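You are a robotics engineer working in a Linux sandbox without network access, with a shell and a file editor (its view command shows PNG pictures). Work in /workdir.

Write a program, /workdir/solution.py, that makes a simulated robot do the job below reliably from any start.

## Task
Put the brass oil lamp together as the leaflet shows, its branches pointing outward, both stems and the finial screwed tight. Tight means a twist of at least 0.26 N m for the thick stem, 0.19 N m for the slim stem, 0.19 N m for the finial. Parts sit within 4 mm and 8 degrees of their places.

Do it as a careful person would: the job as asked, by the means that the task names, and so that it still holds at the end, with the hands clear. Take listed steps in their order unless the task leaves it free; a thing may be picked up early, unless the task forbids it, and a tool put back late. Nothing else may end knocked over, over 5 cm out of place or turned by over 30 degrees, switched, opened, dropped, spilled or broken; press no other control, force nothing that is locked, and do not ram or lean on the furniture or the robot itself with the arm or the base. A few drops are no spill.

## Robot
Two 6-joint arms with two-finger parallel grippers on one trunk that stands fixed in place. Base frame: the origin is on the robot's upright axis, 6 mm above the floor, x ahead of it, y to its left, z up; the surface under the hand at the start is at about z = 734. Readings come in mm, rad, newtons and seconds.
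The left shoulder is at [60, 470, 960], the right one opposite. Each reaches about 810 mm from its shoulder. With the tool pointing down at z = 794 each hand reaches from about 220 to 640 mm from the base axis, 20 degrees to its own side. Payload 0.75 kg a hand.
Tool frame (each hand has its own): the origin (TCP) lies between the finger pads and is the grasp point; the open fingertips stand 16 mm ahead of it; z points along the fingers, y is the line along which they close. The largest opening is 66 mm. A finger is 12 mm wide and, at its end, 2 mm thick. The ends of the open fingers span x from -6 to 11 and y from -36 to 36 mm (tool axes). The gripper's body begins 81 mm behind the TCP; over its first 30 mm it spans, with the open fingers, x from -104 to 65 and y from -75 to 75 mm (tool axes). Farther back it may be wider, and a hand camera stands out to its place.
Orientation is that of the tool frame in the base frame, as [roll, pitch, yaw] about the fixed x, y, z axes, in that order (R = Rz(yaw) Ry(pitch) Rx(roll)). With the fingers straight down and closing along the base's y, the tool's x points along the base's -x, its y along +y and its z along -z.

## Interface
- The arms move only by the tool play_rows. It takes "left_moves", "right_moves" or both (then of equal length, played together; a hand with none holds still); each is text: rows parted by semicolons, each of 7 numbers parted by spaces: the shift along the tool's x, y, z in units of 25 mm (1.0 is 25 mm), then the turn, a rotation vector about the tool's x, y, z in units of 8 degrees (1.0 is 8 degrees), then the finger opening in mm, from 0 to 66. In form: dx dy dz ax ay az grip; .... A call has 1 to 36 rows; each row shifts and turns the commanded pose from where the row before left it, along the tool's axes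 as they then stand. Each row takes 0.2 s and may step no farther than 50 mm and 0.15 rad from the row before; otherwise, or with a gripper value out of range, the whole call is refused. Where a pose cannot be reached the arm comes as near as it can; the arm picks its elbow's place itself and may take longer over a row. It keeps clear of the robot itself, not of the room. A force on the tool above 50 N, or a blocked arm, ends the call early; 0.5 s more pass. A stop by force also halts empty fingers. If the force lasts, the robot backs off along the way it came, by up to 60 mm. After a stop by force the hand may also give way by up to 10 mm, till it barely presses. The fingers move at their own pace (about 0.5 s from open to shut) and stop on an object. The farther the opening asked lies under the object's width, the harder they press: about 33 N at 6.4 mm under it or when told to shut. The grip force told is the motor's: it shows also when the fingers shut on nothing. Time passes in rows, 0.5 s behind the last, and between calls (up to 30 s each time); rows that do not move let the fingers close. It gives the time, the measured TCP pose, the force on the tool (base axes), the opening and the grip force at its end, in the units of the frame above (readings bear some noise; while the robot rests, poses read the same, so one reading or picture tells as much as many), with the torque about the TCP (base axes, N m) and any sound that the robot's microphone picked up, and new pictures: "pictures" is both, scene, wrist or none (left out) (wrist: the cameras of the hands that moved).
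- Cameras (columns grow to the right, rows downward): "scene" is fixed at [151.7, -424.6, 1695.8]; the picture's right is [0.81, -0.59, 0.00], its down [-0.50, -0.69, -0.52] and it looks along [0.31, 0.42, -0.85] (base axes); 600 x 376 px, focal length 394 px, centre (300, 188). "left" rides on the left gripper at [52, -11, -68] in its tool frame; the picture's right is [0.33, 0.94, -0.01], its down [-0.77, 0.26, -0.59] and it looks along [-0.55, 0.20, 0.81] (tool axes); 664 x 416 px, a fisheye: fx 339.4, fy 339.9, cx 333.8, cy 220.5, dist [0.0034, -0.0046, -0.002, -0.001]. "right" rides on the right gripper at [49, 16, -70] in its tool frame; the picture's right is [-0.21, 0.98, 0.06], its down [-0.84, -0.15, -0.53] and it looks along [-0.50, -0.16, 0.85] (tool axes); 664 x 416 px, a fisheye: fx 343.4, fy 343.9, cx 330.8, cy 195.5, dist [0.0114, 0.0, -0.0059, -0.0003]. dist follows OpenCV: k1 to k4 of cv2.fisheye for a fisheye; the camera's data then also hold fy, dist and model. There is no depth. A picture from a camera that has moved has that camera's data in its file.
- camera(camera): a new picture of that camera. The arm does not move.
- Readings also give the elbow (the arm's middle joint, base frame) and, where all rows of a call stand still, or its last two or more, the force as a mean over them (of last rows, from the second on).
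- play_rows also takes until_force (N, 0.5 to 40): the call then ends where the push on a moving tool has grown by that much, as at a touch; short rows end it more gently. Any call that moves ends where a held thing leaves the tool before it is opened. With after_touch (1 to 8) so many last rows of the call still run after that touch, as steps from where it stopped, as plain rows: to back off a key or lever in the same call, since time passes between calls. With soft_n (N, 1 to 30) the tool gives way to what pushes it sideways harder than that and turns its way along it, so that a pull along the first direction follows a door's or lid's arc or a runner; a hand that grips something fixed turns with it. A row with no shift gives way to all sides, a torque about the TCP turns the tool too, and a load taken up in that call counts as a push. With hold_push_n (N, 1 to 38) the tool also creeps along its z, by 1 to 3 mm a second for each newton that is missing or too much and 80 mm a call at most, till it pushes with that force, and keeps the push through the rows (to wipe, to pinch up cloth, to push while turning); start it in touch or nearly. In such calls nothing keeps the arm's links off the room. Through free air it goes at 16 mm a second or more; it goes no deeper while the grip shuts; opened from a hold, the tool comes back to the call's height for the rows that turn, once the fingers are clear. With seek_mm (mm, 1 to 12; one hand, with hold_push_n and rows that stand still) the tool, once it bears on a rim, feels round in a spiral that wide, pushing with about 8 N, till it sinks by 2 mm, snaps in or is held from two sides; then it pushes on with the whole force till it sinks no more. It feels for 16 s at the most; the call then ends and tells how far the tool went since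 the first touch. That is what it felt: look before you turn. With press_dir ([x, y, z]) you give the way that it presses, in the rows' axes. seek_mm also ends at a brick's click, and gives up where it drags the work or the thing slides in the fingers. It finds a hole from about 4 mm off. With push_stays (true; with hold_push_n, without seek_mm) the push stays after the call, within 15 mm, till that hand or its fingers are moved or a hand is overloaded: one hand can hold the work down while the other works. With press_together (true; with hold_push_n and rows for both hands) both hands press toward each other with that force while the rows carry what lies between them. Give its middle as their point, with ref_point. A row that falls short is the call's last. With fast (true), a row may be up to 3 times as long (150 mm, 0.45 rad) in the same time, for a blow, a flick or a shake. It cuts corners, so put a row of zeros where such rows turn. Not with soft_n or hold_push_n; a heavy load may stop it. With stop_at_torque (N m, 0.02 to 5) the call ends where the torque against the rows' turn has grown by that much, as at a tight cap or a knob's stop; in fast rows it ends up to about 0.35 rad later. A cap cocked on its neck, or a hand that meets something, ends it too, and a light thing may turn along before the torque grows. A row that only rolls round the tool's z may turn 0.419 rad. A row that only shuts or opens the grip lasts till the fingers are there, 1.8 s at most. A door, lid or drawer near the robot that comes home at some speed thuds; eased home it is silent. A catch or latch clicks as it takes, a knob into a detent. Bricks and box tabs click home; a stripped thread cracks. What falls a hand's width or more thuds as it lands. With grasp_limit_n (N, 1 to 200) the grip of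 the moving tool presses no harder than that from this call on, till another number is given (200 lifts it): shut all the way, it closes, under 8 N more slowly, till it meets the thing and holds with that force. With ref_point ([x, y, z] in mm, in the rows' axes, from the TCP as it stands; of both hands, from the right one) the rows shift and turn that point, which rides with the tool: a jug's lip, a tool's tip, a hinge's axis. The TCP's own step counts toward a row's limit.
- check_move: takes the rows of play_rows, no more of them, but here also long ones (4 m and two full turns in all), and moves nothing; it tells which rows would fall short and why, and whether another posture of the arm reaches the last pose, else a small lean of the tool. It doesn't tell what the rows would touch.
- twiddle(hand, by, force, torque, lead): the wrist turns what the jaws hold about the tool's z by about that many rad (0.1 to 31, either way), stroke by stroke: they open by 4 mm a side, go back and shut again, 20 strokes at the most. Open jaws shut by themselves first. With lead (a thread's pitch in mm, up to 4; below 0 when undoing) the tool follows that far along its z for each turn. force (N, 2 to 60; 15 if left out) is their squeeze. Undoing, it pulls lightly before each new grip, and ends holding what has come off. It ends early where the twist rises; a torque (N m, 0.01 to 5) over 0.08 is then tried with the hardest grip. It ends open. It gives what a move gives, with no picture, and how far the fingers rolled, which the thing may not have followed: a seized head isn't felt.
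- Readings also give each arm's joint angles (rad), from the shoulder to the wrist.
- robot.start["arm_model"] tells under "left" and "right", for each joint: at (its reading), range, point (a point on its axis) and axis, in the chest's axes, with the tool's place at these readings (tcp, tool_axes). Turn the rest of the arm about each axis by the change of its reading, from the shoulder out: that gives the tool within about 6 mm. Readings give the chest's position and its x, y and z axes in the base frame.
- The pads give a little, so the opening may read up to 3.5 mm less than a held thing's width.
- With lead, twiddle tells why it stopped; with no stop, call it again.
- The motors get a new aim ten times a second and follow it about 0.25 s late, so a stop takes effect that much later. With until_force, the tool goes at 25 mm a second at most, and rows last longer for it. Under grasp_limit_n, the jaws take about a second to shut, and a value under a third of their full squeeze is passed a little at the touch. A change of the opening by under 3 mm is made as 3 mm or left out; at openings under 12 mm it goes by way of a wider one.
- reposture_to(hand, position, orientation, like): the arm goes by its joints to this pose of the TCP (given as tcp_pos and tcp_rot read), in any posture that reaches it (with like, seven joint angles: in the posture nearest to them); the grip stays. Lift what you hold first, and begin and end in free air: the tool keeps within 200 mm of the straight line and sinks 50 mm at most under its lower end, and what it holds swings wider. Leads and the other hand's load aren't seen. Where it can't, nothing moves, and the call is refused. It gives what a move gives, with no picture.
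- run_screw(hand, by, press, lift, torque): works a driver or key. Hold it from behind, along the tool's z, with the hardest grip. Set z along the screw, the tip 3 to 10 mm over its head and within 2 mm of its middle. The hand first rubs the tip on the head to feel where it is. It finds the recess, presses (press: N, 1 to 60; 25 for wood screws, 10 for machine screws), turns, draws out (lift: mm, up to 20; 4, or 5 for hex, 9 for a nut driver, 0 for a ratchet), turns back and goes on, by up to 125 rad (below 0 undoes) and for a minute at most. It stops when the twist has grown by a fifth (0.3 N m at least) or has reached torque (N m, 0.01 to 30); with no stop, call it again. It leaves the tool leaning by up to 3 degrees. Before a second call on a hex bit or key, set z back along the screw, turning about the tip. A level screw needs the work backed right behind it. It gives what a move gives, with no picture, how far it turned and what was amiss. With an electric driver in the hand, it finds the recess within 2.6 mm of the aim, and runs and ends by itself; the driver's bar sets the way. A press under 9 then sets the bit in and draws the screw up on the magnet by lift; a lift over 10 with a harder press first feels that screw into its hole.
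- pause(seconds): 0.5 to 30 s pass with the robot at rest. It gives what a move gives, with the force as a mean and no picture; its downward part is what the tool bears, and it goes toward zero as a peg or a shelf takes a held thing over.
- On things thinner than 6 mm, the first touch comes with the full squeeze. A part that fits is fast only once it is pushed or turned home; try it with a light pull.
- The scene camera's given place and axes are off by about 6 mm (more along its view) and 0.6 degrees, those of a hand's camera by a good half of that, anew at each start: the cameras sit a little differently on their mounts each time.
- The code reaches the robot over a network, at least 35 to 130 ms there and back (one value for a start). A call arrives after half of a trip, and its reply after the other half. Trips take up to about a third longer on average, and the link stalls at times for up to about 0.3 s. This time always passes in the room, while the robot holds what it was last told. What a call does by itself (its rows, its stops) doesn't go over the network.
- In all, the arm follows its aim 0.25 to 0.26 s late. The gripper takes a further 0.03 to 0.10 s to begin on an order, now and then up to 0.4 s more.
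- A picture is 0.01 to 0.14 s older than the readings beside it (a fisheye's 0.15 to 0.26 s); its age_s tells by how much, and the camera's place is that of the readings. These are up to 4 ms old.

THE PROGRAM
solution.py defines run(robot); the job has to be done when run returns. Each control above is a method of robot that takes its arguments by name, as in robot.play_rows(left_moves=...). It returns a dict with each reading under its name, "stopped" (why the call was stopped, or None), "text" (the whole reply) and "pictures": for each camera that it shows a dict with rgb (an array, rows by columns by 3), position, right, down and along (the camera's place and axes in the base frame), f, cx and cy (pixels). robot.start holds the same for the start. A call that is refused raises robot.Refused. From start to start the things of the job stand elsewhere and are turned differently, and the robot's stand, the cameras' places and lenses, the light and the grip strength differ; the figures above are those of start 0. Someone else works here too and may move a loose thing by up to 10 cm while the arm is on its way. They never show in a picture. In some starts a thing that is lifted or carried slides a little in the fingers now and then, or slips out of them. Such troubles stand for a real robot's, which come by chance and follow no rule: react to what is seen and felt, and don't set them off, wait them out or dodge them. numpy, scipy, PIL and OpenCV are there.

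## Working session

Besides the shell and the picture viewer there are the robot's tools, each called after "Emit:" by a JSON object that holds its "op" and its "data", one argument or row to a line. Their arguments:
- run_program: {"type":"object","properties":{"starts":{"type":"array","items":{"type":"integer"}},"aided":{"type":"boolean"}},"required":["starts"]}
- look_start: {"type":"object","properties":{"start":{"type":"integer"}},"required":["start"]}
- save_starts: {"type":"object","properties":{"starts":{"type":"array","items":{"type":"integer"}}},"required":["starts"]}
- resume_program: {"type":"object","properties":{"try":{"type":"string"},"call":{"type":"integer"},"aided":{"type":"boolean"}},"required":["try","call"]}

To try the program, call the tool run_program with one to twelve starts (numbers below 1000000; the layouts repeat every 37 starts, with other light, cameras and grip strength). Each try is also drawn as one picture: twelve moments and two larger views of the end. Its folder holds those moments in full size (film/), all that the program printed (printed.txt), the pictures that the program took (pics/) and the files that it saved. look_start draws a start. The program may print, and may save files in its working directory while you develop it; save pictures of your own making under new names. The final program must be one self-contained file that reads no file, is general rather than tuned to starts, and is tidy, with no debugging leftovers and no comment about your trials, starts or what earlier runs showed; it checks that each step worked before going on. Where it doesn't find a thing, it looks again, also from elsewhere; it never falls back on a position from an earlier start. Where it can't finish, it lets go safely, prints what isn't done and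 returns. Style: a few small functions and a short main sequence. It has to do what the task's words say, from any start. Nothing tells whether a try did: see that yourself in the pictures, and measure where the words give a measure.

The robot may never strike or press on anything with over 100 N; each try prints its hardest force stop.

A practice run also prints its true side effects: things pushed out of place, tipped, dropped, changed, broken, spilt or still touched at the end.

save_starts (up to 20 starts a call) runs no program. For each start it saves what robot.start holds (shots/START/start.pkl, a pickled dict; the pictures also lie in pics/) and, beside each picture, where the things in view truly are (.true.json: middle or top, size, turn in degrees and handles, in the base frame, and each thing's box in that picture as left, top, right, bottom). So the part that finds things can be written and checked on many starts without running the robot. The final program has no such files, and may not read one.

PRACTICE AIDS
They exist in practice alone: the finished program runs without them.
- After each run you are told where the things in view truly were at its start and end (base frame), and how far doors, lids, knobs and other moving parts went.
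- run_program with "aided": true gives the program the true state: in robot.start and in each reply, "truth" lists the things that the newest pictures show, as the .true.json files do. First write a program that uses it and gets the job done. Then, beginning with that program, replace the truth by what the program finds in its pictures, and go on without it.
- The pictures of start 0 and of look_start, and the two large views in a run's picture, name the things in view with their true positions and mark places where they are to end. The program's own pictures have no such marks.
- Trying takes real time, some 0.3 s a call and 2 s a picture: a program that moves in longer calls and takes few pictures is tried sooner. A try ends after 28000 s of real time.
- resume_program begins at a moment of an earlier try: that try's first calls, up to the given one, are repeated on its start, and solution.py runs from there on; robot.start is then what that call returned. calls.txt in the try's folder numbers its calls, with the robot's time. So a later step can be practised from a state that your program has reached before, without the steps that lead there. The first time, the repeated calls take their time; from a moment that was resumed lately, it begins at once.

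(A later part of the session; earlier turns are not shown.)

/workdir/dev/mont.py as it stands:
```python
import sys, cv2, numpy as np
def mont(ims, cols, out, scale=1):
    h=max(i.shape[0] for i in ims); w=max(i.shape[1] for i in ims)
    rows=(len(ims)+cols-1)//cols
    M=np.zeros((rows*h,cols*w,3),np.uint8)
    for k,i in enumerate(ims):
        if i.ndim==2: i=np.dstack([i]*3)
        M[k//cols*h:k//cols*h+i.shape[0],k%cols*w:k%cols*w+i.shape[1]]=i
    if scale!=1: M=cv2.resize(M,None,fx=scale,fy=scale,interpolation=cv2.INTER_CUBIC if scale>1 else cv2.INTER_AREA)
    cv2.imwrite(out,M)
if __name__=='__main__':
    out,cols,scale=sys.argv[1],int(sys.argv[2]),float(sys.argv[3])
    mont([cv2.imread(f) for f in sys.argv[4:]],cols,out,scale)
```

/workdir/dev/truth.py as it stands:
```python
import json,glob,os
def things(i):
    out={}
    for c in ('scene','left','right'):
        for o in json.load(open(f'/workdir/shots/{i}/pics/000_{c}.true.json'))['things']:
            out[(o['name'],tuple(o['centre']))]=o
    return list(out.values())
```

```bash
cd /workdir && cat src/c_shapes.py src/f_find.py
```

```text
# ---------------------------------------------------------------- the parts' shapes

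CELL = 0.25


def sample(image, columns, rows):
    """Bilinear values of an image at pixel places of any array shape."""
    shape, count = np.shape(columns), np.size(columns)
    maps = np.zeros((2, (count // 512 + 1) * 512), np.float32)
    maps[0, :count], maps[1, :count] = np.ravel(columns), np.ravel(rows)
    values = cv2.remap(image, *maps.reshape(2, -1, 512), cv2.INTER_LINEAR, borderMode=cv2.BORDER_REPLICATE)
    return values.reshape(-1, *image.shape[2:])[:count].reshape(shape + image.shape[2:])


def outline_distance(corners):
    """The signed distance to a plane polygon, as a function of two coordinates."""
    corners = np.array(corners, float)
    low, high = corners.min(0) - 12, corners.max(0) + 12
    u, v = np.meshgrid(*(np.arange(a, b + CELL, CELL) for a, b in zip(low, high)))
    table, inside = np.full(u.shape, np.inf), np.zeros(u.shape, bool)
    for (a, b), (c, d) in zip(corners, np.roll(corners, 1, 0) - corners):
        t = np.clip(((u - a) * c + (v - b) * d) / (c * c + d * d + 1e-9), 0, 1)
        table = np.minimum(table, np.hypot(u - a - t * c, v - b - t * d))
        inside ^= ((v > b + 1e-4) != (v > b + d + 1e-4)) & ((u - a) < (v - b) * c / (d + 1e-12))
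    table = np.where(inside, -table, table).astype(np.float32)

    def distance(u, v):
        cu, cv = np.clip(u, float(low[0]), float(high[0])), np.clip(v, float(low[1]), float(high[1]))
        beyond = np.sqrt((u - cu) ** 2 + (v - cv) ** 2)
        return sample(table, (cu - float(low[0])) / CELL, (cv - float(low[1])) / CELL) + 0.9 * beyond
    return distance


def lathe(*profile):
    """A solid turned about z, from its (height, radius) profile."""
    flat = outline_distance([(r, z) for z, r in profile] + [(-r, z) for z, r in profile[::-1]])
    return lambda x, y, z: flat(np.sqrt(x * x + y * y), z)


def slab(outline, across, half):
    """The signed distance to a plate with the given distance to its outline."""
    face = np.abs(across) - half
    outside = np.sqrt(np.maximum(outline, 0) ** 2 + np.maximum(face, 0) ** 2)
    return outside + np.minimum(np.maximum(outline, face), 0)


SOCKET_RADIUS, PIN_REACH = 20.5, 71.7
BRANCH_LINE = np.array([(3, 5.5), (9.6, 13.3), (18.6, 16.5), (27.9, 12.4), (35, 3), (41.7, -5.8),
                        (51, -10.9), (60.6, -9.9), (68.5, -3.1), (71.6, 7)])
BRANCH_NORMALS = unit(np.gradient(BRANCH_LINE, axis=0))[:, ::-1] * [-1, 1]


def branch_solid():
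    arm = outline_distance(np.vstack([BRANCH_LINE + 4.4 * BRANCH_NORMALS, (BRANCH_LINE - 4.4 * BRANCH_NORMALS)[::-1]]))
    half = [(6.1, 8.9), (6.1, -0.4), (4, -0.4), (4, -20.6), (3, -22.1)]
    tenon = outline_distance(half + [(-x, z) for x, z in half[::-1]])
    pin = lathe((7.3, 7.7), (9.8, 7.7), (9.8, 2.8), (17.7, 2.8), (19.2, 1.5))
    return lambda x, y, z: np.minimum(slab(np.minimum(arm(x, z), tenon(x, z)), y, 3.5), pin(x - PIN_REACH, y, z))


def hub_solid():
    middle = lathe((0, 13), (23, 13))

    def solid(x, y, z):
        along, across = np.maximum(np.abs(x), np.abs(y)), np.minimum(np.abs(x), np.abs(y))
        return np.minimum(middle(x, y, z), slab(slab(along - 28.2, across, 7.6), z - 11.5, 11.5))
    return solid


def spouted_solid():
    bowl = lathe((0, 22), (14, 40.3), (16, 40.3), (16, 37), (4, 22), (4, 13), (18, 13))

    def solid(x, y, z):
        spout = np.exp(4 * np.cos(5 * np.arctan2(y, x)) - 4) * (x * x + y * y > 400)
        return bowl(x / (1 + 0.14 * spout), y / (1 + 0.14 * spout), z * (1 + 0.12 * spout))
    return solid


ROUND = 24
BRASS_WEIGHT = 8.3e-5
# Each part's solid at nominal size, its count, its order of symmetry about z and the tilts at which it usually rests.
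SOLIDS = {
    'foot': (lathe((0, 64.7), (5, 64.7), (5.5, 60), (8, 59.3), (24, 21), (30, 15), (31, 20), (34, 20), (34, 3.6),
                   (59, 3.6), (61, 2)), 1, ROUND, [0]),
    'drip dish': (lathe((0, 38), (12.5, 55), (15, 55.4), (15, 52), (3, 38), (3, 13), (18, 13)), 1, ROUND, [0]),
    'spouted dish': (spouted_solid(), 1, 5, [0]),
    'thick stem': (lathe((0, 13.2), (4.5, 13.2), (14, 9.8), (21, 17.3), (37, 17.3), (46, 7.2), (50.5, 7.7), (54.5, 14.5),
                         (57.5, 14.5), (57.5, 3.6), (85, 3.6), (87.5, 2.2)), 1, ROUND, [0, 90]),
    'hub': (hub_solid(), 1, 4, [0]),
    'cup': (lathe((0, 10.3), (8, 7.5), (11, 7.5), (20.3, 21), (27.5, 21), (28.5, 22.8), (30, 22.8)), 4, ROUND, [0, 62]),
    'slim stem': (lathe((0, 12.4), (3.5, 12.2), (12.5, 8), (23.5, 7), (26, 8.8), (29, 6.8), (37.5, 7), (42, 12.4),
                        (57.3, 12.4), (62, 6.2), (66, 7), (71, 12.5), (72.5, 12.5), (72.5, 3.6), (95, 3.6), (97.3, 2.2)),
                  1, ROUND, [0, 90]),
    'finial': (lathe((0, 12.4), (17, 12.4), (20, 6), (28.3, 9.2), (35.7, 4.8), (39.7, 5.6), (43.3, 3), (54, 1.5)),
               1, ROUND, [0, 100]),
    'branch': (branch_solid(), 4, 1, [0, 90]),
}


class Shape:
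    """A kind of part at its true size, with sample points in it and on it."""

    def __init__(self, name, scale):
        self.name, self.scale = name, scale
        self.solid, self.count, self.symmetry, self.tilts = SOLIDS[name]
        points = scale * grid(np.arange(-68, 84, 2.0), np.arange(-68, 69, 2.0), np.arange(-23, 100, 2.0))
        points = np.random.default_rng(0).permutation(points[self.distance(points) < 1])
        depth = self.distance(points)
        self.body, self.skin = points[depth < -1], points[depth > -1.1]
        self.normals = self.gradient(self.skin)
        self.skin = self.skin - self.distance(self.skin)[:, None] * self.normals
        self.middle = (self.skin.min(0) + self.skin.max(0)) / 2
        self.middle[:2] *= self.symmetry == 1
        self.radius = norm(self.skin - self.middle).max()
        self.balls = np.c_[spread_out(self.skin[:600], 36), np.ones(36)]
        self.weight = BRASS_WEIGHT * np.clip(0.5 - depth / 2, 0, 1).sum() * (2 * scale) ** 3

    def distance(self, points):
        return self.scale * self.solid(*np.moveaxis((points / self.scale).astype(np.float32), -1, 0))

    def gradient(self, points):
        around = self.distance(points[..., None, :] + 0.4 * np.vstack([np.eye(3), -np.eye(3)]))
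        return unit(around[..., :3] - around[..., 3:])

    def graze(self, eyes, rays):
        """How near each ray comes to the solid (below 0: how deep), and where."""
        at = dot(self.middle - eyes, rays)
        for steps in np.arange(-self.radius, self.radius + 3, 3), np.arange(-2, 2.1, 0.4):
            gaps = self.distance(eyes[:, None] + (at[:, None] + steps)[..., None] * rays[:, None])
            at = at + steps[gaps.argmin(1)]
        return gaps.min(1), eyes + at[:, None] * rays

    def overhang(self, eyes, rays, outward, reach):
        """How far each ray lies beyond the stretch of the silhouette that faces its way, and where."""
        gaps, where = self.graze(eyes + reach * outward, rays)
        normals = self.gradient(where)
        facing = dot(normals, outward)
        return np.where(facing > 0.7, gaps - reach * facing, 99), where - gaps[:, None] * normals


class Part:
    def __init__(self, shape, T):
        self.shape, self.name, self.pose = shape, shape.name, T

    @property
    def middle(self):
        return apply(self.pose, self.shape.middle)

    def distance(self, points):
        return self.shape.distance(apply(inv(self.pose), points))

    def passing(self, eyes, rays):
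        """How near each ray comes to the part."""
        eyes, rays = np.broadcast_arrays(eyes, rays)
        gaps = norm(np.cross(self.middle - eyes, rays)) - self.shape.radius
        near = gaps < 6
        if near.any():
            gaps[near] = self.shape.graze(apply(inv(self.pose), eyes[near]), rays[near] @ self.pose[:3, :3])[0]
        return gaps
    def __repr__(self): return f'<{self.name} {self.middle.round(1)} tilt {np.degrees(np.arccos(np.clip(self.pose[2, 2], -1, 1))):.1f}>'  # DEV


# The hand as balls (x, y, z, radius) in the tool frame; a finger's y counts from its pad.
FINGER = np.array([(x, inner + r, z, r) for z, inner, r, xs in (
    (15, 0, 1, (-2, 2.5, 7)), (12, 0, 1.8, (-3, 2.5, 8)), (8, 0, 2.7, (-3, 2.5, 8)), (3, 0, 3.8, (-3.5, 2.5, 8.5)),
    (-4, 0, 5.3, (-4.5, 2.5, 9)), (-12, 0.5, 7, (-5.5, 9.5)), (-22, 1, 9, (-7, 11)), (-34, 2, 11, (-10, 13)),
    (-46, 2, 13, (-13, 15)), (-63, 5, 13, (-9, 9))) for x in xs])
FINGER_SECTIONS = (((-3, 8), (0, 2), 16), ((-25, 27), (2, 27), -44), ((-25, 27), (3, 27), -56), ((-19, 19), (6, 27), -75))
PALM = np.array([(0, y, -88, 21) for y in range(-60, 61, 20)] + [
    (-12, 0, -112, 30), (-84, 0, -116, 30), (-52, 0, -122, 20), (0, 0, -155, 42), (0, 0, -200, 42)])
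PALM_BOXES = grid([-20, 20], [-76, 76], [-73, -98]), grid([-110, 68], [-30, 30], [-70, -220])


def finger_balls(width):
    one = FINGER + np.multiply.outer(width, [[0, 0.5, 0, 0]])
    return np.concatenate([one, one * [1, -1, 1, 1]], -2)


def finger_pieces(width):
    """The fingers as tapered boxes: (piece, end, corner, xyz)."""
    rings = np.array([[[(x, side * (width / 2 + y), z) for x in xs for y in ys] for xs, ys, z in FINGER_SECTIONS] for side in (-1, 1)])
    return np.stack([rings[:, :-1], rings[:, 1:]], 2).reshape(-1, 2, 4, 3)


def ball_distance(points, balls):
    """The distance from points to the nearest of some balls, where that is small."""
    gaps = np.full(points.shape[:-1], 200.0)
    near = ((points > balls[:, :3].min(0) - 130) & (points < balls[:, :3].max(0) + 130)).all(-1)
    gaps[near] = (cdist(points[near], balls[:, :3]) - balls[:, 3]).min(1)
    return gaps


def move_balls(T, balls):
    centres = apply(T, balls[..., :3])
    return np.concatenate([centres, np.broadcast_to(balls[..., 3:], centres.shape[:-1] + (1,))], -1)
# ---------------------------------------------------------------- finding parts

VOXEL = 4.0
ANYWHERE = np.repeat([8, 0.2], 3)


def rim_near(part, views, most):
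    """Rays of the views' brass outlines that pass near a part: view number, eye, direction, outward direction."""
    found = []
    for k, view in enumerate(views):
        rays, outward = view.brass_rim
        middle, axes = apply(inv(view.pose), part.middle), view.pose[:3, :3].T
        near = np.flatnonzero((norm(np.cross(rays, middle)) < part.shape.radius + 10) & (rays @ middle > 0))
        near = near[::int(len(near) * max(1, norm(middle) / 200) / most) + 1]
        found.append((np.full(len(near), k), np.tile(view.eye, (len(near), 1)), rays[near] @ axes, outward[near] @ axes))
    return [np.concatenate(column) for column in zip(*found)]


def rim_misses(part, rim, blur):
    """For each ray of a rim: view number, outward direction, the part's point by it, their distance and a weight."""
    owner, eyes, rays, outward = rim
    axes = part.pose[:3, :3]
    gaps, where = part.shape.overhang(apply(inv(part.pose), eyes), rays @ axes, outward @ axes, 2 * blur)
    weights = (np.maximum(1 - (gaps / (3 * blur)) ** 2, 0) / (3 * blur)) ** 2
    return np.c_[owner, outward, apply(part.pose, where), gaps, weights]


def levers(pivot, misses):
    outward = misses[:, 1:4] @ pivot[:3, :3]
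    return np.c_[outward, np.cross(apply(inv(pivot), misses[:, 4:7]), outward)]


def settle(bodies, views, blurs=(3, 2.4, 1.8, 1.3, 1, 0.7, 0.5, 0.5), most=150):
    """Moves bodies onto their outlines in the views. A body is (parts, pivot, likely move in the pivot's axes)."""
    rims = {part: rim_near(part, views, most) for parts, *_ in bodies for part in parts}
    first = np.array([pivot for _, pivot, _ in bodies])
    pivots, prior = first, np.concatenate([spread for *_, spread in bodies]) ** -2.0
    for blur in blurs:
        misses = [np.vstack([rim_misses(part, rims[part], blur) for part in parts]) for parts, *_ in bodies]
        slopes, misses = block_diag(*map(levers, pivots, misses)), np.vstack(misses)
        slopes = np.c_[levers(pivots[0], misses), slopes]
        matrix, vector = np.diag(prior), -prior * to_twist(inv(first) @ pivots).ravel()
        for own in (misses[:, 0] == k for k in range(len(views))):
            piece, pull = loosen(slopes[own], *misses[own, 7:].T)
            matrix, vector = matrix + piece[6:, 6:], vector + pull[6:]
        moves = pivots @ from_twist(np.linalg.solve(matrix, vector).reshape(-1, 6)) @ inv(pivots)
        pivots = moves @ pivots
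        for (parts, *_), move in zip(bodies, moves):
            for part in parts:
                part.pose = move @ part.pose


def likeness(part, views, others=()):
    """Near 1 where the views show brass all over a part's silhouette and none just around it, other parts aside."""
    shape, counts = part.shape, []
    points = apply(part.pose, shape.skin[:240] + shape.normals[:240] * np.resize([-1, 3.5], (240, 1)))
    for view in views:
        rays, marks = unit(points - view.eye), at(view.marks, view.project(points))
        for other in set(others) - {part}:
            marks[other.passing(view.eye, rays) < 1.5] = 0
        gaps, nearness = part.passing(view.eye, rays), min(1, 200 / norm(view.eye - part.middle)) ** 2
        counts.append([nearness * np.sum(zone & mark) for zone in (gaps < -0.7, gaps > 1.5) for mark in (marks < -0.5, marks > 0.5)])
    spilt, covered, clear, crowded = np.transpose(counts)
    share = np.average(np.minimum(spilt / (spilt + covered + 1), 0.3), weights=spilt + covered + 1e-6)
    return clear.sum() / (clear.sum() + crowded.sum() + 1) * covered.sum() / (covered.sum() + 2) - 4 * share


def showing(part, views, most=8):
    """The views that show the most of a part."""
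    worth = [view.share(part) ** 2 / norm(view.eye - part.middle) for view in views]
    return [views[k] for k in np.argsort(worth)[::-1][:most]]


def refit(part, views, others=(), **options):
    """Moves a part onto its outline in the views, and tells how well it then agrees with them."""
    views = showing(part, views)
    settle([([part], part.pose @ shift(part.shape.middle), ANYWHERE)], views, **options)
    return likeness(part, views, others)


def carve(views, low, high):
    """The points in a box that the views show as brass: x, y, z and how well the views agree."""
    points = grid(*(np.arange(a, b, VOXEL, np.float32) for a, b in zip(low, high)))
    votes = np.zeros((len(points), 2), np.int8)
    for view in views:
        near = np.flatnonzero((votes[:, 1] < 4) & (norm(points - view.eye) < 480))
        marks = at(view.marks, view.project(points[near]))
        votes[near] += np.stack([marks > 0, marks < -0.9], 1)
    return np.c_[points, 0.7 ** votes[:, 1]][(votes[:, 0] > 1 + 2 * votes[:, 1]) & (votes[:, 1] < 4)]


@functools.cache
def probes(shape, usual):
    """A shape's attitudes, and for each its lowest point, 40 points in it and 24 around it as seen from above."""
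    angles = np.vstack([grid(circle(max(1, round(24 * np.sin(tilt)))), [tilt], circle(24)[:-(-24 // shape.symmetry)])
                        for tilt in np.radians(shape.tilts if usual else range(0, 91 if shape.name == 'hub' else 181, 15))])
    inner, outer = spread_out(shape.body[:400], 40), shape.skin[:100] + 7 * shape.normals[:100]
    turns = turn(2, angles[:, 0]) @ turn(1, angles[:, 1]) @ turn(2, angles[:, 2]) @ shift(-inner[0])
    points = []
    for T in turns:
        ring = outer[np.argsort(-shape.graze(outer, np.tile(T[2, :3], (100, 1)))[0])[:24]]
        points.append(apply(T, np.vstack([inner, ring, shape.skin[(shape.skin @ T[2, :3]).argmin()]])))
    return turns, np.array(points)[:, -1], np.array(points)[:, :-1]


def guesses(world, shape, usual, hull, left, count):
    """The poses in which a shape best fills the carved hull around its unexplained points."""
    low = hull[:, :3].min(0) - 32 * VOXEL
    cells = lambda points: np.round((points[..., :3] - low) / VOXEL).astype(int)
    solid, fresh = np.zeros((2, *cells(hull.max(0) + 32 * VOXEL)), np.float32)
    solid[tuple(cells(hull).T)], fresh[tuple(cells(left).T)] = hull[:, 3], left[:, 3]
    near = ndimage.maximum_filter(solid, 3).ravel() > 0
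    soft = ndimage.gaussian_filter(solid + fresh, 0.5).ravel() / 2
    shadow = np.repeat(np.sqrt(fresh.max(2)), fresh.shape[2])
    turns, lowest, points = probes(shape, usual)
    strides = np.array(solid.strides) // solid.itemsize
    offsets, found = np.round(points / VOXEL).astype(int) @ strides, []
    for anchors in np.array_split(left[:, :3], len(left) * len(turns) // 200000 + 1):
        index = cells(anchors) @ strides
        a, t = np.nonzero(sum(near[index[:, None] + offsets[:, k]].view(np.int8) for k in range(1, 8)) > 4)
        scores = soft[index[a, None] + offsets[t, :40]].mean(1) - shadow[index[a, None] + offsets[t, 40:]].mean(1)
        best = np.argsort(-scores)[:2000]
        afloat = np.abs(world.ground_distance(anchors[a[best]] + lowest[t[best]]))
        found.append((scores[best] - 0.015 * afloat, shift(anchors[a[best]]) @ turns[t[best]]))
    scores, poses = (np.concatenate(column) for column in zip(*found))
    poses = poses[np.argsort(-scores - 0.1 * (poses[:, 2, 2] > 0.99))[:20000]]
    ends = shape.middle + 50 * np.array([Z, -Z, X * (shape.symmetry < ROUND)])
    for _ in range(count):
        if len(poses):
            yield Part(shape, poses[0])
            poses = poses[norm(apply(poses, ends) - apply(poses[0], ends)).max(1) > 20]


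def unexplained(points, part):
    """Leaves out the points in, under and over a part."""
    return points[part.passing(points[:, :3], Z) >= 5]


def recognise(world, views, low, high):
    """Adds the missing parts that lie in a box to the world, and keeps the brass that is left over as hints."""
    hull = carve(views, [*low, world.height + 2], [*high, world.height + 115])
    hull = left = hull[(world.ground_distance(hull[:, :3]) > 0) & (on_map(world.foreign, hull) > 0)]
    for part in world.parts:
        left = unexplained(left, part)
    for usual, enough in (True, 0.65), (False, 0.45):
        for shape in world.missing():
            tried = list(guesses(world, shape, usual, hull, left, 8 if usual else 16)) if len(left) else []
            scores = [refit(part, views, blurs=(4, 3.5, 3, 2.4, 1.8, 1.3, 1), most=50) + world.has_room(part) for part in tried]
            tried = [tried[k] for k in np.argsort(scores)[-2:]]
            scores = [refit(part, views, world.parts) * world.has_room(part) for part in tried]
            if tried: len(views) < 20 and debug(f'   {shape.name:13s}', np.array(scores), tried[np.argmax(scores)], len(left))  # DEV
            if max(scores, default=0) > enough:
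                world.parts.append(tried[np.argmax(scores)])
                left = unexplained(left, world.parts[-1])
    outside = ((world.hints[:, :2] < low) | (world.hints[:, :2] > high)).any(1)
    world.hints = np.vstack([world.hints[outside], left[:, :3]])
```

```bash
cd /workdir && cat dev/harness.py dev/build.py dev/ckpt.py dev/ed.py; cat dev/fake.py; ls runs
```

```text
import time,traceback
np.set_printoptions(precision=2, suppress=True, linewidth=190)
class Spy:
    def __init__(s, robot): s.r=robot; s.start=s.last=robot.start; s.Refused=robot.Refused; s.truth=robot.start.get('truth',[]); s.n=CALL0; s.k=0
    def __getattr__(s, name):
        def call(**k):
            s.n+=1; r=getattr(s.r,name)(**k)
            if 'left_tcp_pos' in r: s.last=r
            if r['stopped'] or 'sound' in r['text']: print('  >>',s.n,name,' | '.join(l for l in r['text'].split('\n') if not l.startswith(('left_','right_','chest','left joints','right joints','clock')))[:250])
            if r.get('pictures'): s.truth=r.get('truth')
            return r
        return call
def debug(*a): print(spy.n,*a)
def keep_view(world,view):
    spy.k+=1; view.id=f'{spy.n}' if len(world.parts) else f's{spy.k}'
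    open(f'v_{view.id}.pkl','wb').write(freeze((world,{k:view.__dict__[k] for k in ('arm','lens','q','width','told_mount','rgb','id')},spy.truth)))
def keep_fit(world,views): open(f'f_{spy.n}.pkl','wb').write(freeze((world,[v.id for v in views])))
class Halt(Exception): pass
def checkpoint(world,name):
    open(f'c_{spy.n}.pkl','wb').write(freeze(world)); print(f'== {spy.n} {name} t={spy.last["clock"]:.0f} real={time.time()-T0:.0f}')
    if len(world.lamp)>=UNTIL: raise Halt
troubles=0
def on_trouble(world):
    global troubles
    troubles+=1; open(f't_{spy.n}.pkl','wb').write(freeze(world)); print('   at',spy.n,[f.name for f in traceback.extract_tb(sys.exc_info()[2])][1:])
    if troubles>=TROUBLES: raise Halt
def show(*names):
    for o in spy.truth or []:
        if any(n in o['name'] for n in names): print('   ',o['name'],o['centre'],o['yaw'],o['tilt'])
import sys
_run=run
def run(robot):
    global spy,T0
    spy=Spy(robot); T0=time.time()
    try:
        if not STATE: return _run(spy)
        world=thaw(base64.b64decode(STATE))
        if 'main' in globals(): return main(world)
        for name in LEAFLET[len(world.lamp):]: add_to_lamp(world,name)
        for arm in world.arms: park(world,arm)
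    except Halt: pass
    except Exception: print(' > '.join(f'{f.name}:{f.lineno}' for f in traceback.extract_tb(sys.exc_info()[2])),traceback.format_exc()[-330:])
    finally: print('END',spy.n,spy.last['clock'],round(time.time()-T0))
"""build.py [final] [try=NNN_startK call=N] [until=n] [troubles=n] [main=file]"""
import sys,glob,base64
o=dict(a.split('=') if '=' in a else (a,1) for a in sys.argv[1:])
s='\n\n'.join(open(f).read() for f in sorted(glob.glob('/workdir/src/*.py')))
if 'final' in o: s=''.join(l for l in s.splitlines(True) if not l.rstrip().endswith('# DEV'))
else:
    st=base64.b64encode(open(f"/workdir/runs/{o['try']}/c_{o['call']}.pkl",'rb').read()) if 'try' in o else None
    s+=f"\nSTATE={st!r}\nCALL0={o.get('call',0)}\nUNTIL={o.get('until',99)}\nTROUBLES={o.get('troubles',99)}\n"+open('/workdir/dev/ckpt.py').read()+open('/workdir/dev/harness.py').read()
    if 'main' in o: s+=open(o['main']).read()
compile(s,'s','exec'); open('/workdir/solution.py','w').write(s); print(len(s.splitlines()),'lines')
import pickle,io,zlib,base64
_shapes={}
Grasp=collections.namedtuple('Grasp','pose width opening')
class _P(pickle.Pickler):
    def persistent_id(s,o):
        if isinstance(o,type) and globals().get(o.__name__) is o and o.__name__ in ('World','Arm','Lens','Part','View','Grasp','Seat'): return o.__name__
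        if isinstance(o,Shape): return (o.name,float(o.scale))
        if type(o).__name__ in ('Spy','Stub','Fake'): return 'spy'
class _U(pickle.Unpickler):
    def persistent_load(s,p):
        if isinstance(p,str): return globals().get(p)
        if p not in _shapes: _shapes[p]=Shape(*p)
        return _shapes[p]
def freeze(o):
    f=io.BytesIO(); _P(f).dump(o); return zlib.compress(f.getvalue(),1)
def thaw(b): return _U(io.BytesIO(zlib.decompress(b))).load()
def sub(f,a,b):
    f='/workdir/src/'+f.replace('.py','')+'.py' if '/' not in f else f
    s=open(f).read(); assert s.count(a)==1,(f,a,s.count(a)); open(f,'w').write(s.replace(a,b))
def cut(f,a,b,new):
    f='/workdir/src/'+f.replace('.py','')+'.py' if '/' not in f else f
    s=open(f).read(); i=s.index(a); j=s.index(b,i+1) if b else len(s); open(f,'w').write(s[:i]+new+s[j:])
"""Offline run of the whole plan with ideal execution: fake.py i j k"""
import sys; sys.path.insert(0,'/workdir/dev')
exec(open('/workdir/dev/lib.py').read())
import traceback
cv2.setNumThreads(1)
LOG=[]; N=[0,0]
def debug(*a): pass
def checkpoint(world,name): LOG.append('| '+name[:2]+':'); open(f'/workdir/tmp/fake_{I}_{len(world.lamp)}.pkl','wb').write(freeze(world))
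def keep_view(*a): pass
keep_fit=keep_view
def on_trouble(world):
    if sum('TROUBLE' in l for l in LOG)>3: raise Trouble()
    LOG.append('TROUBLE<%s %s>'%(sys.exc_info()[1],[f.name for f in traceback.extract_tb(sys.exc_info()[2])][2:]))
def play(s,aims,**k): s.q=s.goal; s.aim=aims[-1]; s.width=max(s.grip,getattr(s,'w',0)); N[0]+=1; N[1]+=len(aims)*.2+.5
Arm.play=play
def sink(s,depth,push): s.slide(shift(-(depth-1)*Z)@s.tool)
Arm.sink=sink
class V:
    def __init__(s,arm): s.arm=arm; s.eye=(arm.tool@arm.mount)[:3,3]; N[0]+=2; N[1]+=1.2
def snap(world,arm): return V(arm)
def confirm(world,part,views):
    if part.name!='branch' and part.pose[2,2]>.997: part.pose=frame(part.middle,Z,part.pose[:3,1])@shift(-part.shape.middle)
def measure(*a): pass
def settle(*a,**k): pass
def spot_lamp(*a): pass
def likeness(*a): return 1
def search(world,name):
    if not world.loose(name): raise Skip
class Skip(Exception): pass
def screw(world,arm):
    arm.twist(4.7); arm.twist(-3)
_close=close_on
def close_on(world,arm,part,grasp):
    arm.w=grasp.width; _close(world,arm,part,grasp)
    b=arm_balls(arm,arm.q,grasp.opening); g=(world.distance(b[:,:3],[part])-b[:,3]).min()
    LOG.append(arm.name[0]+'%.0f'%np.degrees(np.arccos(-arm.tool[2,2]*.99999))+('@%.0f'%apply(grasp.pose,9*Z)[0] if part.name=='branch' else '@%.0f'%apply(grasp.pose,9*Z)[2] if part.name in TIGHT else '')+('!%.0f'%g if g<1 else ''))
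    if part in world.lamp:
        hub=world.lamp[3]; away=(hub.middle-arm.shoulder)@hub.pose[:3,:2]; M=shift(hub.middle)@turn(2,-((np.pi/4-np.arctan2(away[1],away[0]))%(np.pi/2)))@shift(-hub.middle)
        for p in world.lamp: p.pose=M@p.pose
        LOG.append('turn')
_sd=set_down
def set_down(world,arm):
    _sd(world,arm); p=world.parts[-1]; LOG.append('S%.0f(%d,%d)'%(np.degrees(np.arccos(p.pose[2,2].clip(-1,1))),*p.middle[:2]))
    if p.pose[2,2]>.97 and p.name!='branch': p.pose=shift(p.pose[:3,3]-Z*world.ground_distance(p.pose[None,:3,3]))
_ho=hand_over
def hand_over(world,g,m,t):
    LOG.append('H%.0f/%.0f'%(hand_gaps(g,hold(g)[0],world.other(g),t),m[2,3]-world.height)); return _ho(world,g,m,t)
_ins=insert
def insert(world,arm):
    s=_ins(world,arm); LOG.append('I%.0f'%np.degrees(np.arccos(-arm.tool[2,2]*.99999))); return s
def print(*a,**k): pass
for I in map(int,sys.argv[1:]):
    W=thaw(open(f'/workdir/tmp/world_{I}.pkl','rb').read()); W.site=None; t=time.time(); LOG.clear(); N[:]=0,0
    try:
        for name in LEAFLET:
            try: add_to_lamp(W,name)
            except Skip: p=Part(W.shapes[name],free_seats(W,name)[0].pose); W.parts.append(p); W.lamp.append(p); LOG.append('-')
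        for a in W.arms: park(W,a)
    except Trouble: LOG.append('FAILED')
    except Exception: LOG.append(traceback.format_exc()[-700:])
    sys.stdout.write(f'{I} d={[int(norm((W.lamp[0].middle-a.shoulder)[:2])) for a in W.arms] if W.lamp else 0} '+' '.join(LOG)+' n=%d sim=%.0f cpu=%.0fs\n'%(*N,time.time()-t)); sys.stdout.flush()
002_start1
004_start0
005_start0
006_start0
007_start0
008_start0
009_start0
010_start0
011_start0
012_start0
013_start0
014_start0
015_start0
016_start0
017_start0
018_start0
019_start0
020_start0
020_start1
020_start12
020_start4
020_start5
020_start9
021_start10
021_start11
021_start13
021_start14
021_start15
021_start16
021_start17
021_start2
021_start3
021_start6
021_start7
021_start8
022_start0
023_start0
024_start0
025_start0
026_start0
027_start0
028_start0
```

```bash
cd /workdir && tail -n 40 runs/028_start0/printed.txt | cut -c1-400; tail -n 12 runs/028_start0/calls.txt | cut -c1-300; cat dev/lib.py
```

```text
1021   seize right <cup [ 362.  -232.   762.4] tilt 0.0> width 43.9 45.1 tool z [ 0.2  -0.28 -0.94] at [-0.  0. 33.]
1032   in hand [ 0.43 -0.27 -0.78 -0.01 -0.01 -0.  ] off [-1.33  0.9  25.4  -0.   -0.01] like 0.89 lamp [381.26  89.34 734.07]
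1038    creep 0.3,-0.7,1.7 0.6,-0.1,2.0
1042   sunk [-0.49 -0.63 -1.18]
1046   in hand [-0.67  0.33  0.46 -0.    0.03 -0.  ] off [ 0.76  1.01 -0.48  0.03 -0.  ] like 0.85 lamp [381.58  89.82 734.29]
1055   accept cup [ 0.09  0.17 -0.43 -0.01  0.02 -0.  ] 0.76 lamp [381.88  89.48 733.4 ]
== 1055 cup t=1757 real=412
1062   confirm <cup [ 526.7 -145.5  762.6] tilt 0.0> 0.96 0.87
1066   confirm <cup [ 526.9 -145.5  762.8] tilt 0.0> 0.96 0.92
1074    creep -3.4,-0.0,2.7 -0.3,-0.3,-1.5
1075   seize right <cup [ 526.9 -145.5  762.8] tilt 0.0> width 43.6 45.1 tool z [ 0.76 -0.13 -0.64] at [-4.  1. 32.]
1086   in hand [-0.03 -0.27 -0.22  0.   -0.01 -0.02] off [-0.16 -0.92 26.4  -0.01 -0.01] like 0.87 lamp [381.23  88.77 733.66]
1092    creep -0.8,0.2,3.8 0.7,-1.4,-2.1
1096   sunk [ 0.34 -0.82 -1.64]
1100   in hand [ 0.03  0.41  0.32 -0.    0.01  0.  ] off [-0.66 -0.02 -0.44 -0.02  0.01] like 0.95 lamp [380.74  88.53 733.69]
1109   accept cup [ 0.62 -0.65 -0.   -0.02 -0.01 -0.  ] 0.74 lamp [382.18  88.35 733.58]
== 1109 cup t=1839 real=514
1116   confirm <cup [ 591.8 -181.9  763. ] tilt 0.0> 0.96 0.88
1119   confirm <cup [ 591.9 -181.8  763.2] tilt 0.0> 0.98 0.94
1127    creep -4.0,-0.9,1.7 -0.1,-0.0,0.0
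1128   seize right <cup [ 591.9 -181.8  763.2] tilt 0.0> width 44.6 45.1 tool z [ 0.87 -0.01 -0.5 ] at [-5.  0. 31.]
1139   in hand [-1.04 -0.41  1.17  0.    0.01 -0.01] off [ 1.58 -5.12 28.82 -0.01  0.01] like 0.95 lamp [383.7   88.45 733.8 ]
1143    creep 0.2,0.2,6.3 0.5,1.1,2.4
1145   sunk [ 0.13  0.54 -1.15]
1149   in hand [ 0.39  0.7  -0.22 -0.    0.01  0.  ] off [-0.02  0.61  0.09  0.01  0.  ] like 0.96 lamp [383.76  88.08 734.1 ]
1158   accept cup [ 1.9  -1.33 -0.13  0.02  0.01  0.  ] 0.8 lamp [382.76  88.4  734.33]
== 1158 spouted dish t=1918 real=602
1165   confirm <spouted dish [579.2 332.  756.1] tilt 0.0> 0.91 0.85
1168   confirm <spouted dish [578.8 331.8 756. ] tilt 0.0> 0.93 0.79
1176    creep -1.5,0.7,1.8 -0.6,0.6,0.4
1177   seize left <spouted dish [578.8 331.8 756. ] tilt 0.0> width 27.4 27.3 tool z [-0. -0. -1.] at [-1. -2. 24.]
1190   in hand [-0.62  0.16  0.58  0.01  0.01  0.01] off [ 0.37  1.82 44.24  0.01  0.  ] like 0.88 lamp [379.7   90.37 730.78]
1195    creep -1.2,-0.5,2.3 -0.1,0.1,0.7
1203   sunk [-0.96 -0.04 -2.76]
1207   in hand [-0.09 -0.05 -0.69 -0.01  0.01  0.  ] off [-0.4  -0.97 -2.32  0.01 -0.  ] like 0.00 lamp [380.79  89.54 731.05]
  >> 1212 play_rows right hand out of reach, approached as far as the arm can: row 9 (row 9: the arm would meet the robot's body; short by 28.0 mm and 0.087 rad) | stops so far: 1, the hardest at 50 N | stopped in row 10 (right hand): the force on the tool passed its li
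spouted dish: stopped in row 10 (right hand): the force on the tool passed its limit at 50 N (the readings are from after the stop) (hand on the robot's body); the commanded pose is now the measured one; trying again
   at 1212 ['mount', 'accept', 'watch', 'look_around', 'look', 'go', 'follow', 'play']
== 1212 finial t=2002 real=714
END 1212 2002.2 714
1201 1990.3 s play_rows
1202 1991.2 s play_rows
1203 1992.1 s play_rows
1204 1993.2 s pause
1205 1993.2 s camera
1206 1994.4 s pause
1207 1994.4 s camera
1208 1995.5 s play_rows
1209 1996.7 s play_rows
1210 1998.3 s play_rows
1211 1999.5 s play_rows
1212 2002.2 s play_rows
import glob,pickle,sys,time,json
sys.path.insert(0,'/workdir/dev')
for _f in sorted(glob.glob('/workdir/src/*.py')): exec(compile(open(_f).read(),_f,'exec'))
exec(open('/workdir/dev/ckpt.py').read())
def debug(*a): print(*a)
from mont import mont
from truth import things
np.set_printoptions(precision=2, suppress=True, linewidth=170)
def start(i): return pickle.load(open(f'/workdir/shots/{i}/start.pkl','rb'))
class Stub:
    def __init__(s,st): s.start=st
def load(run,i):
    arms={h:Arm(h,Stub(start(i))) for h in('left','right')}; V=[]
    for v in pickle.load(open(f'/workdir/runs/{run:03d}_start{i}/views.pkl','rb')):
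        a=arms[v['h']]; a.read(v['last']); V.append(View(a,v['c'])); V[-1].raw=v
    return arms,V
def overlay(v):
    im=v.rgb[...,::-1].copy(); im[v.open==0]=im[v.open==0]//2+np.uint8([60,0,30]); im[(v.marks==0)&(v.open>0)]=(120,0,0)
    for u in v.lens.project(v.edge).round().astype(int): im[u[1],u[0]]=(255,255,0)
    return im
def overlay(v):
    im=v.rgb[...,::-1].copy(); im[v.open==0]=im[v.open==0]//2+np.uint8([60,0,30]); im[(v.marks==0)&(v.open>0)]=(120,0,0)
    for u in v.lens.project(v.brass_rim[0]).round().astype(int): im[u[1],u[0]]=(255,255,0)
    for u in v.lens.project(v.table_rim[0]).round().astype(int): im[u[1],u[0]]=(255,0,255)
    return im
def prep(run,i):
    arms,V=load(run,i); A=[arms['left'],arms['right']]
    for a in A: a.lens.learn_colours([v for v in V if v.arm is a])
    for v in V: v.classify()
    bench,share=calibrate(A,V)
    for v in V: v.place(); v.classify()
    return A,V,bench,share
def cached(run,i):
    import os
    f=f'/workdir/tmp/cal_{run}_{i}.pkl'
    if not os.path.exists(f):
        A,V,bench,share=prep(run,i); pickle.dump(([a.errors for a in A],bench),open(f,'wb')); return A,V,bench
    E,bench=pickle.load(open(f,'rb')); arms,V=load(run,i); A=[arms['left'],arms['right']]
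    for a,e in zip(A,E): a.lens.learn_colours([v for v in V if v.arm is a]); a.set_errors(e)
    for v in V: v.place(); v.classify()
    return A,V,bench
def alltruth(V):
    T={}
    for v in V:
        for o in v.raw['truth']: T[(o['name'],tuple(np.round(np.array(o['centre'])/6)))]=o
    return list(T.values())
def draw(im,v,part,cam=None,col=(0,0,255),S=1,o=(0,0)):
    cam=inv(part.pose)@(v.pose if cam is None else cam); sh=part.shape; r=unit(sh.skin-cam[:3,3])
    g=sh.graze(np.tile(cam[:3,3],(len(r),1)),r)[0]
    for u in v.lens.project(apply(inv(cam),sh.skin[g>-.12])): cv2.circle(im,tuple(((u-o+.5)*S-.5).round().astype(int).tolist()),int(S>2.5),col,-1)
def crop(v,part,cam=None,size=300,others=()):
    cam=v.pose if cam is None else cam
    u=v.lens.project(apply(inv(cam)@part.pose,part.shape.skin)); c=(u.max(0)+u.min(0))/2; r=np.ptp(u,axis=0).max()/2+10; S=size/(2*r); o=c-r
    im=np.ascontiguousarray(v.rgb[...,::-1]); im[v.open==0]=im[v.open==0]//2+np.uint8([40,0,20])
    im=cv2.warpAffine(im,np.array([[S,0,(.5-o[0])*S-.5],[0,S,(.5-o[1])*S-.5]]),(size,size),flags=cv2.INTER_CUBIC)
    for u in v.lens.project(v.brass_rim[0]): cv2.circle(im,tuple(((u-o+.5)*S-.5).round().astype(int).tolist()),0,(255,255,0),-1)
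    for p in (part,*others): draw(im,v,p,cam,S=S,o=o)
    return im
def more(A,run,i=0,idx=None):
    arms={a.name:a for a in A}; V=[]
    for v in pickle.load(open(f'/workdir/runs/{run:03d}_start{i}/views.pkl','rb')):
        a=arms[v['h']]; a.read(v['last']); V.append(View(a,v['c'])); V[-1].raw=v; V[-1].classify()
    return V
def log5(A):
    arms={a.name:a for a in A}; V=[]
    for n,k,r,_ in pickle.load(open('/workdir/runs/005_start0/log.pkl','rb')):
        if n!='camera': last=r
        elif k['camera'] in arms:
            a=arms[k['camera']]; a.read(last); V.append(View(a,r['pictures'][a.name])); V[-1].classify()
    return V
def envelope(data,size=480):
    sh=data[0][0].shape; R=np.hypot(*sh.skin[:,:2].T).max()/sh.scale+4; Hh=sh.skin[:,2].max()/sh.scale+4; S=size/max(R,Hh+4)
    im=np.zeros((int((Hh+4)*S)+1,int(R*S)+1),np.float32)
    for part,views,cams in data:
        _,e,r,o=rim_near(part,views,cams,900); L=inv(part.pose); e=apply(L,e); r=r@L[:3,:3].T; o=o@L[:3,:3].T
        g,w=part.shape.graze(e,r); ok=(np.abs(g)<4)&(dot(part.shape.gradient(w),o)>0.3)
        P=(w[ok,None]+np.linspace(-3,3,13)[:,None]*r[ok,None]).reshape(-1,3)/part.shape.scale
        u,v=(np.hypot(P[:,0],P[:,1])*S).astype(int),((Hh-P[:,2])*S).astype(int); k=(u<im.shape[1])&(v>=0)&(v<im.shape[0]); np.add.at(im,(v[k],u[k]),1)
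    im=np.dstack([np.clip(np.sqrt(im/np.percentile(im[im>0],98))*255,0,255).astype(np.uint8)]*3)
    for k in range(0,100,5):
        if k*S<im.shape[1]: im[:,int(k*S),0]=255 if k%10==0 else 130
        if k<Hh: im[int((Hh-k)*S),:,0]=255 if k%10==0 else 130
    vv,uu=np.indices(im.shape[:2]); d=sh.distance(sh.scale*np.dstack([uu/S,uu*0,Hh-vv/S])); im[np.abs(d)<.6/S]=(0,0,255)
    return im

def world_of(i):
    A,V,bench=cached(20 if i in (0,1,4,5,9,12) else 21,i)
    for a in A: a.q=PARK; a.relax()
    W=World(A,bench,V)
    for v in V: W.screen(v)
    return W,V
def getview(run,n,W=None):
    w,d,truth=thaw(open(f'/workdir/runs/{run}/v_{n}.pkl','rb').read()); v=View.__new__(View); v.__dict__.update(d); v.place(); w.screen(v); v.world,v.truth=w,truth; return v
def getfit(run,n):
    W,ids=thaw(open(f'/workdir/runs/{run}/f_{n}.pkl','rb').read()); return W,[getview(run,i) for i in ids]
def allparts(W): return W.parts+[Part(a.held.shape,a.tool@a.held.pose) for a in W.arms if a.held]
def ids(run,kind): return sorted(int(f.split('_')[-1][:-4]) for f in glob.glob(f'/workdir/runs/{run}/{kind}_[0-9]*.pkl'))
def upright(v,centre,half,parts=(),size=400,marks=True):
    """Rectified crop looking at centre, z up, half = mm at the centre's distance."""
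    C=frame(v.eye,centre-v.eye,-Z+.01*X); f=size/2*norm(centre-v.eye)/half
    vv,uu=np.indices((size,size)); P=apply(C,np.dstack([uu-size/2,vv-size/2,uu*0+f]).reshape(-1,3)); u=v.project(P)
    im=np.ascontiguousarray(at(v.rgb,u).reshape(size,size,3)[...,::-1]); h=(at(v.open,u)==0).reshape(size,size); im[h]=im[h]//2+np.uint8([40,0,20])
    def dots(P,col):
        p=apply(inv(C),P); p=p[p[:,2]>0]; p=(p[:,:2]/p[:,2:]*f+size/2).round().astype(int); p=p[((p>=0)&(p<size)).all(1)]; im[p[:,1],p[:,0]]=col
    if marks: dots(apply(v.pose,v.brass_rim[0]*100),(255,255,0))
    for p in parts:
        S=apply(p.pose,p.shape.skin); dots(S[p.passing(v.eye,unit(S-v.eye))>-.15],(0,0,255))
    return im
```

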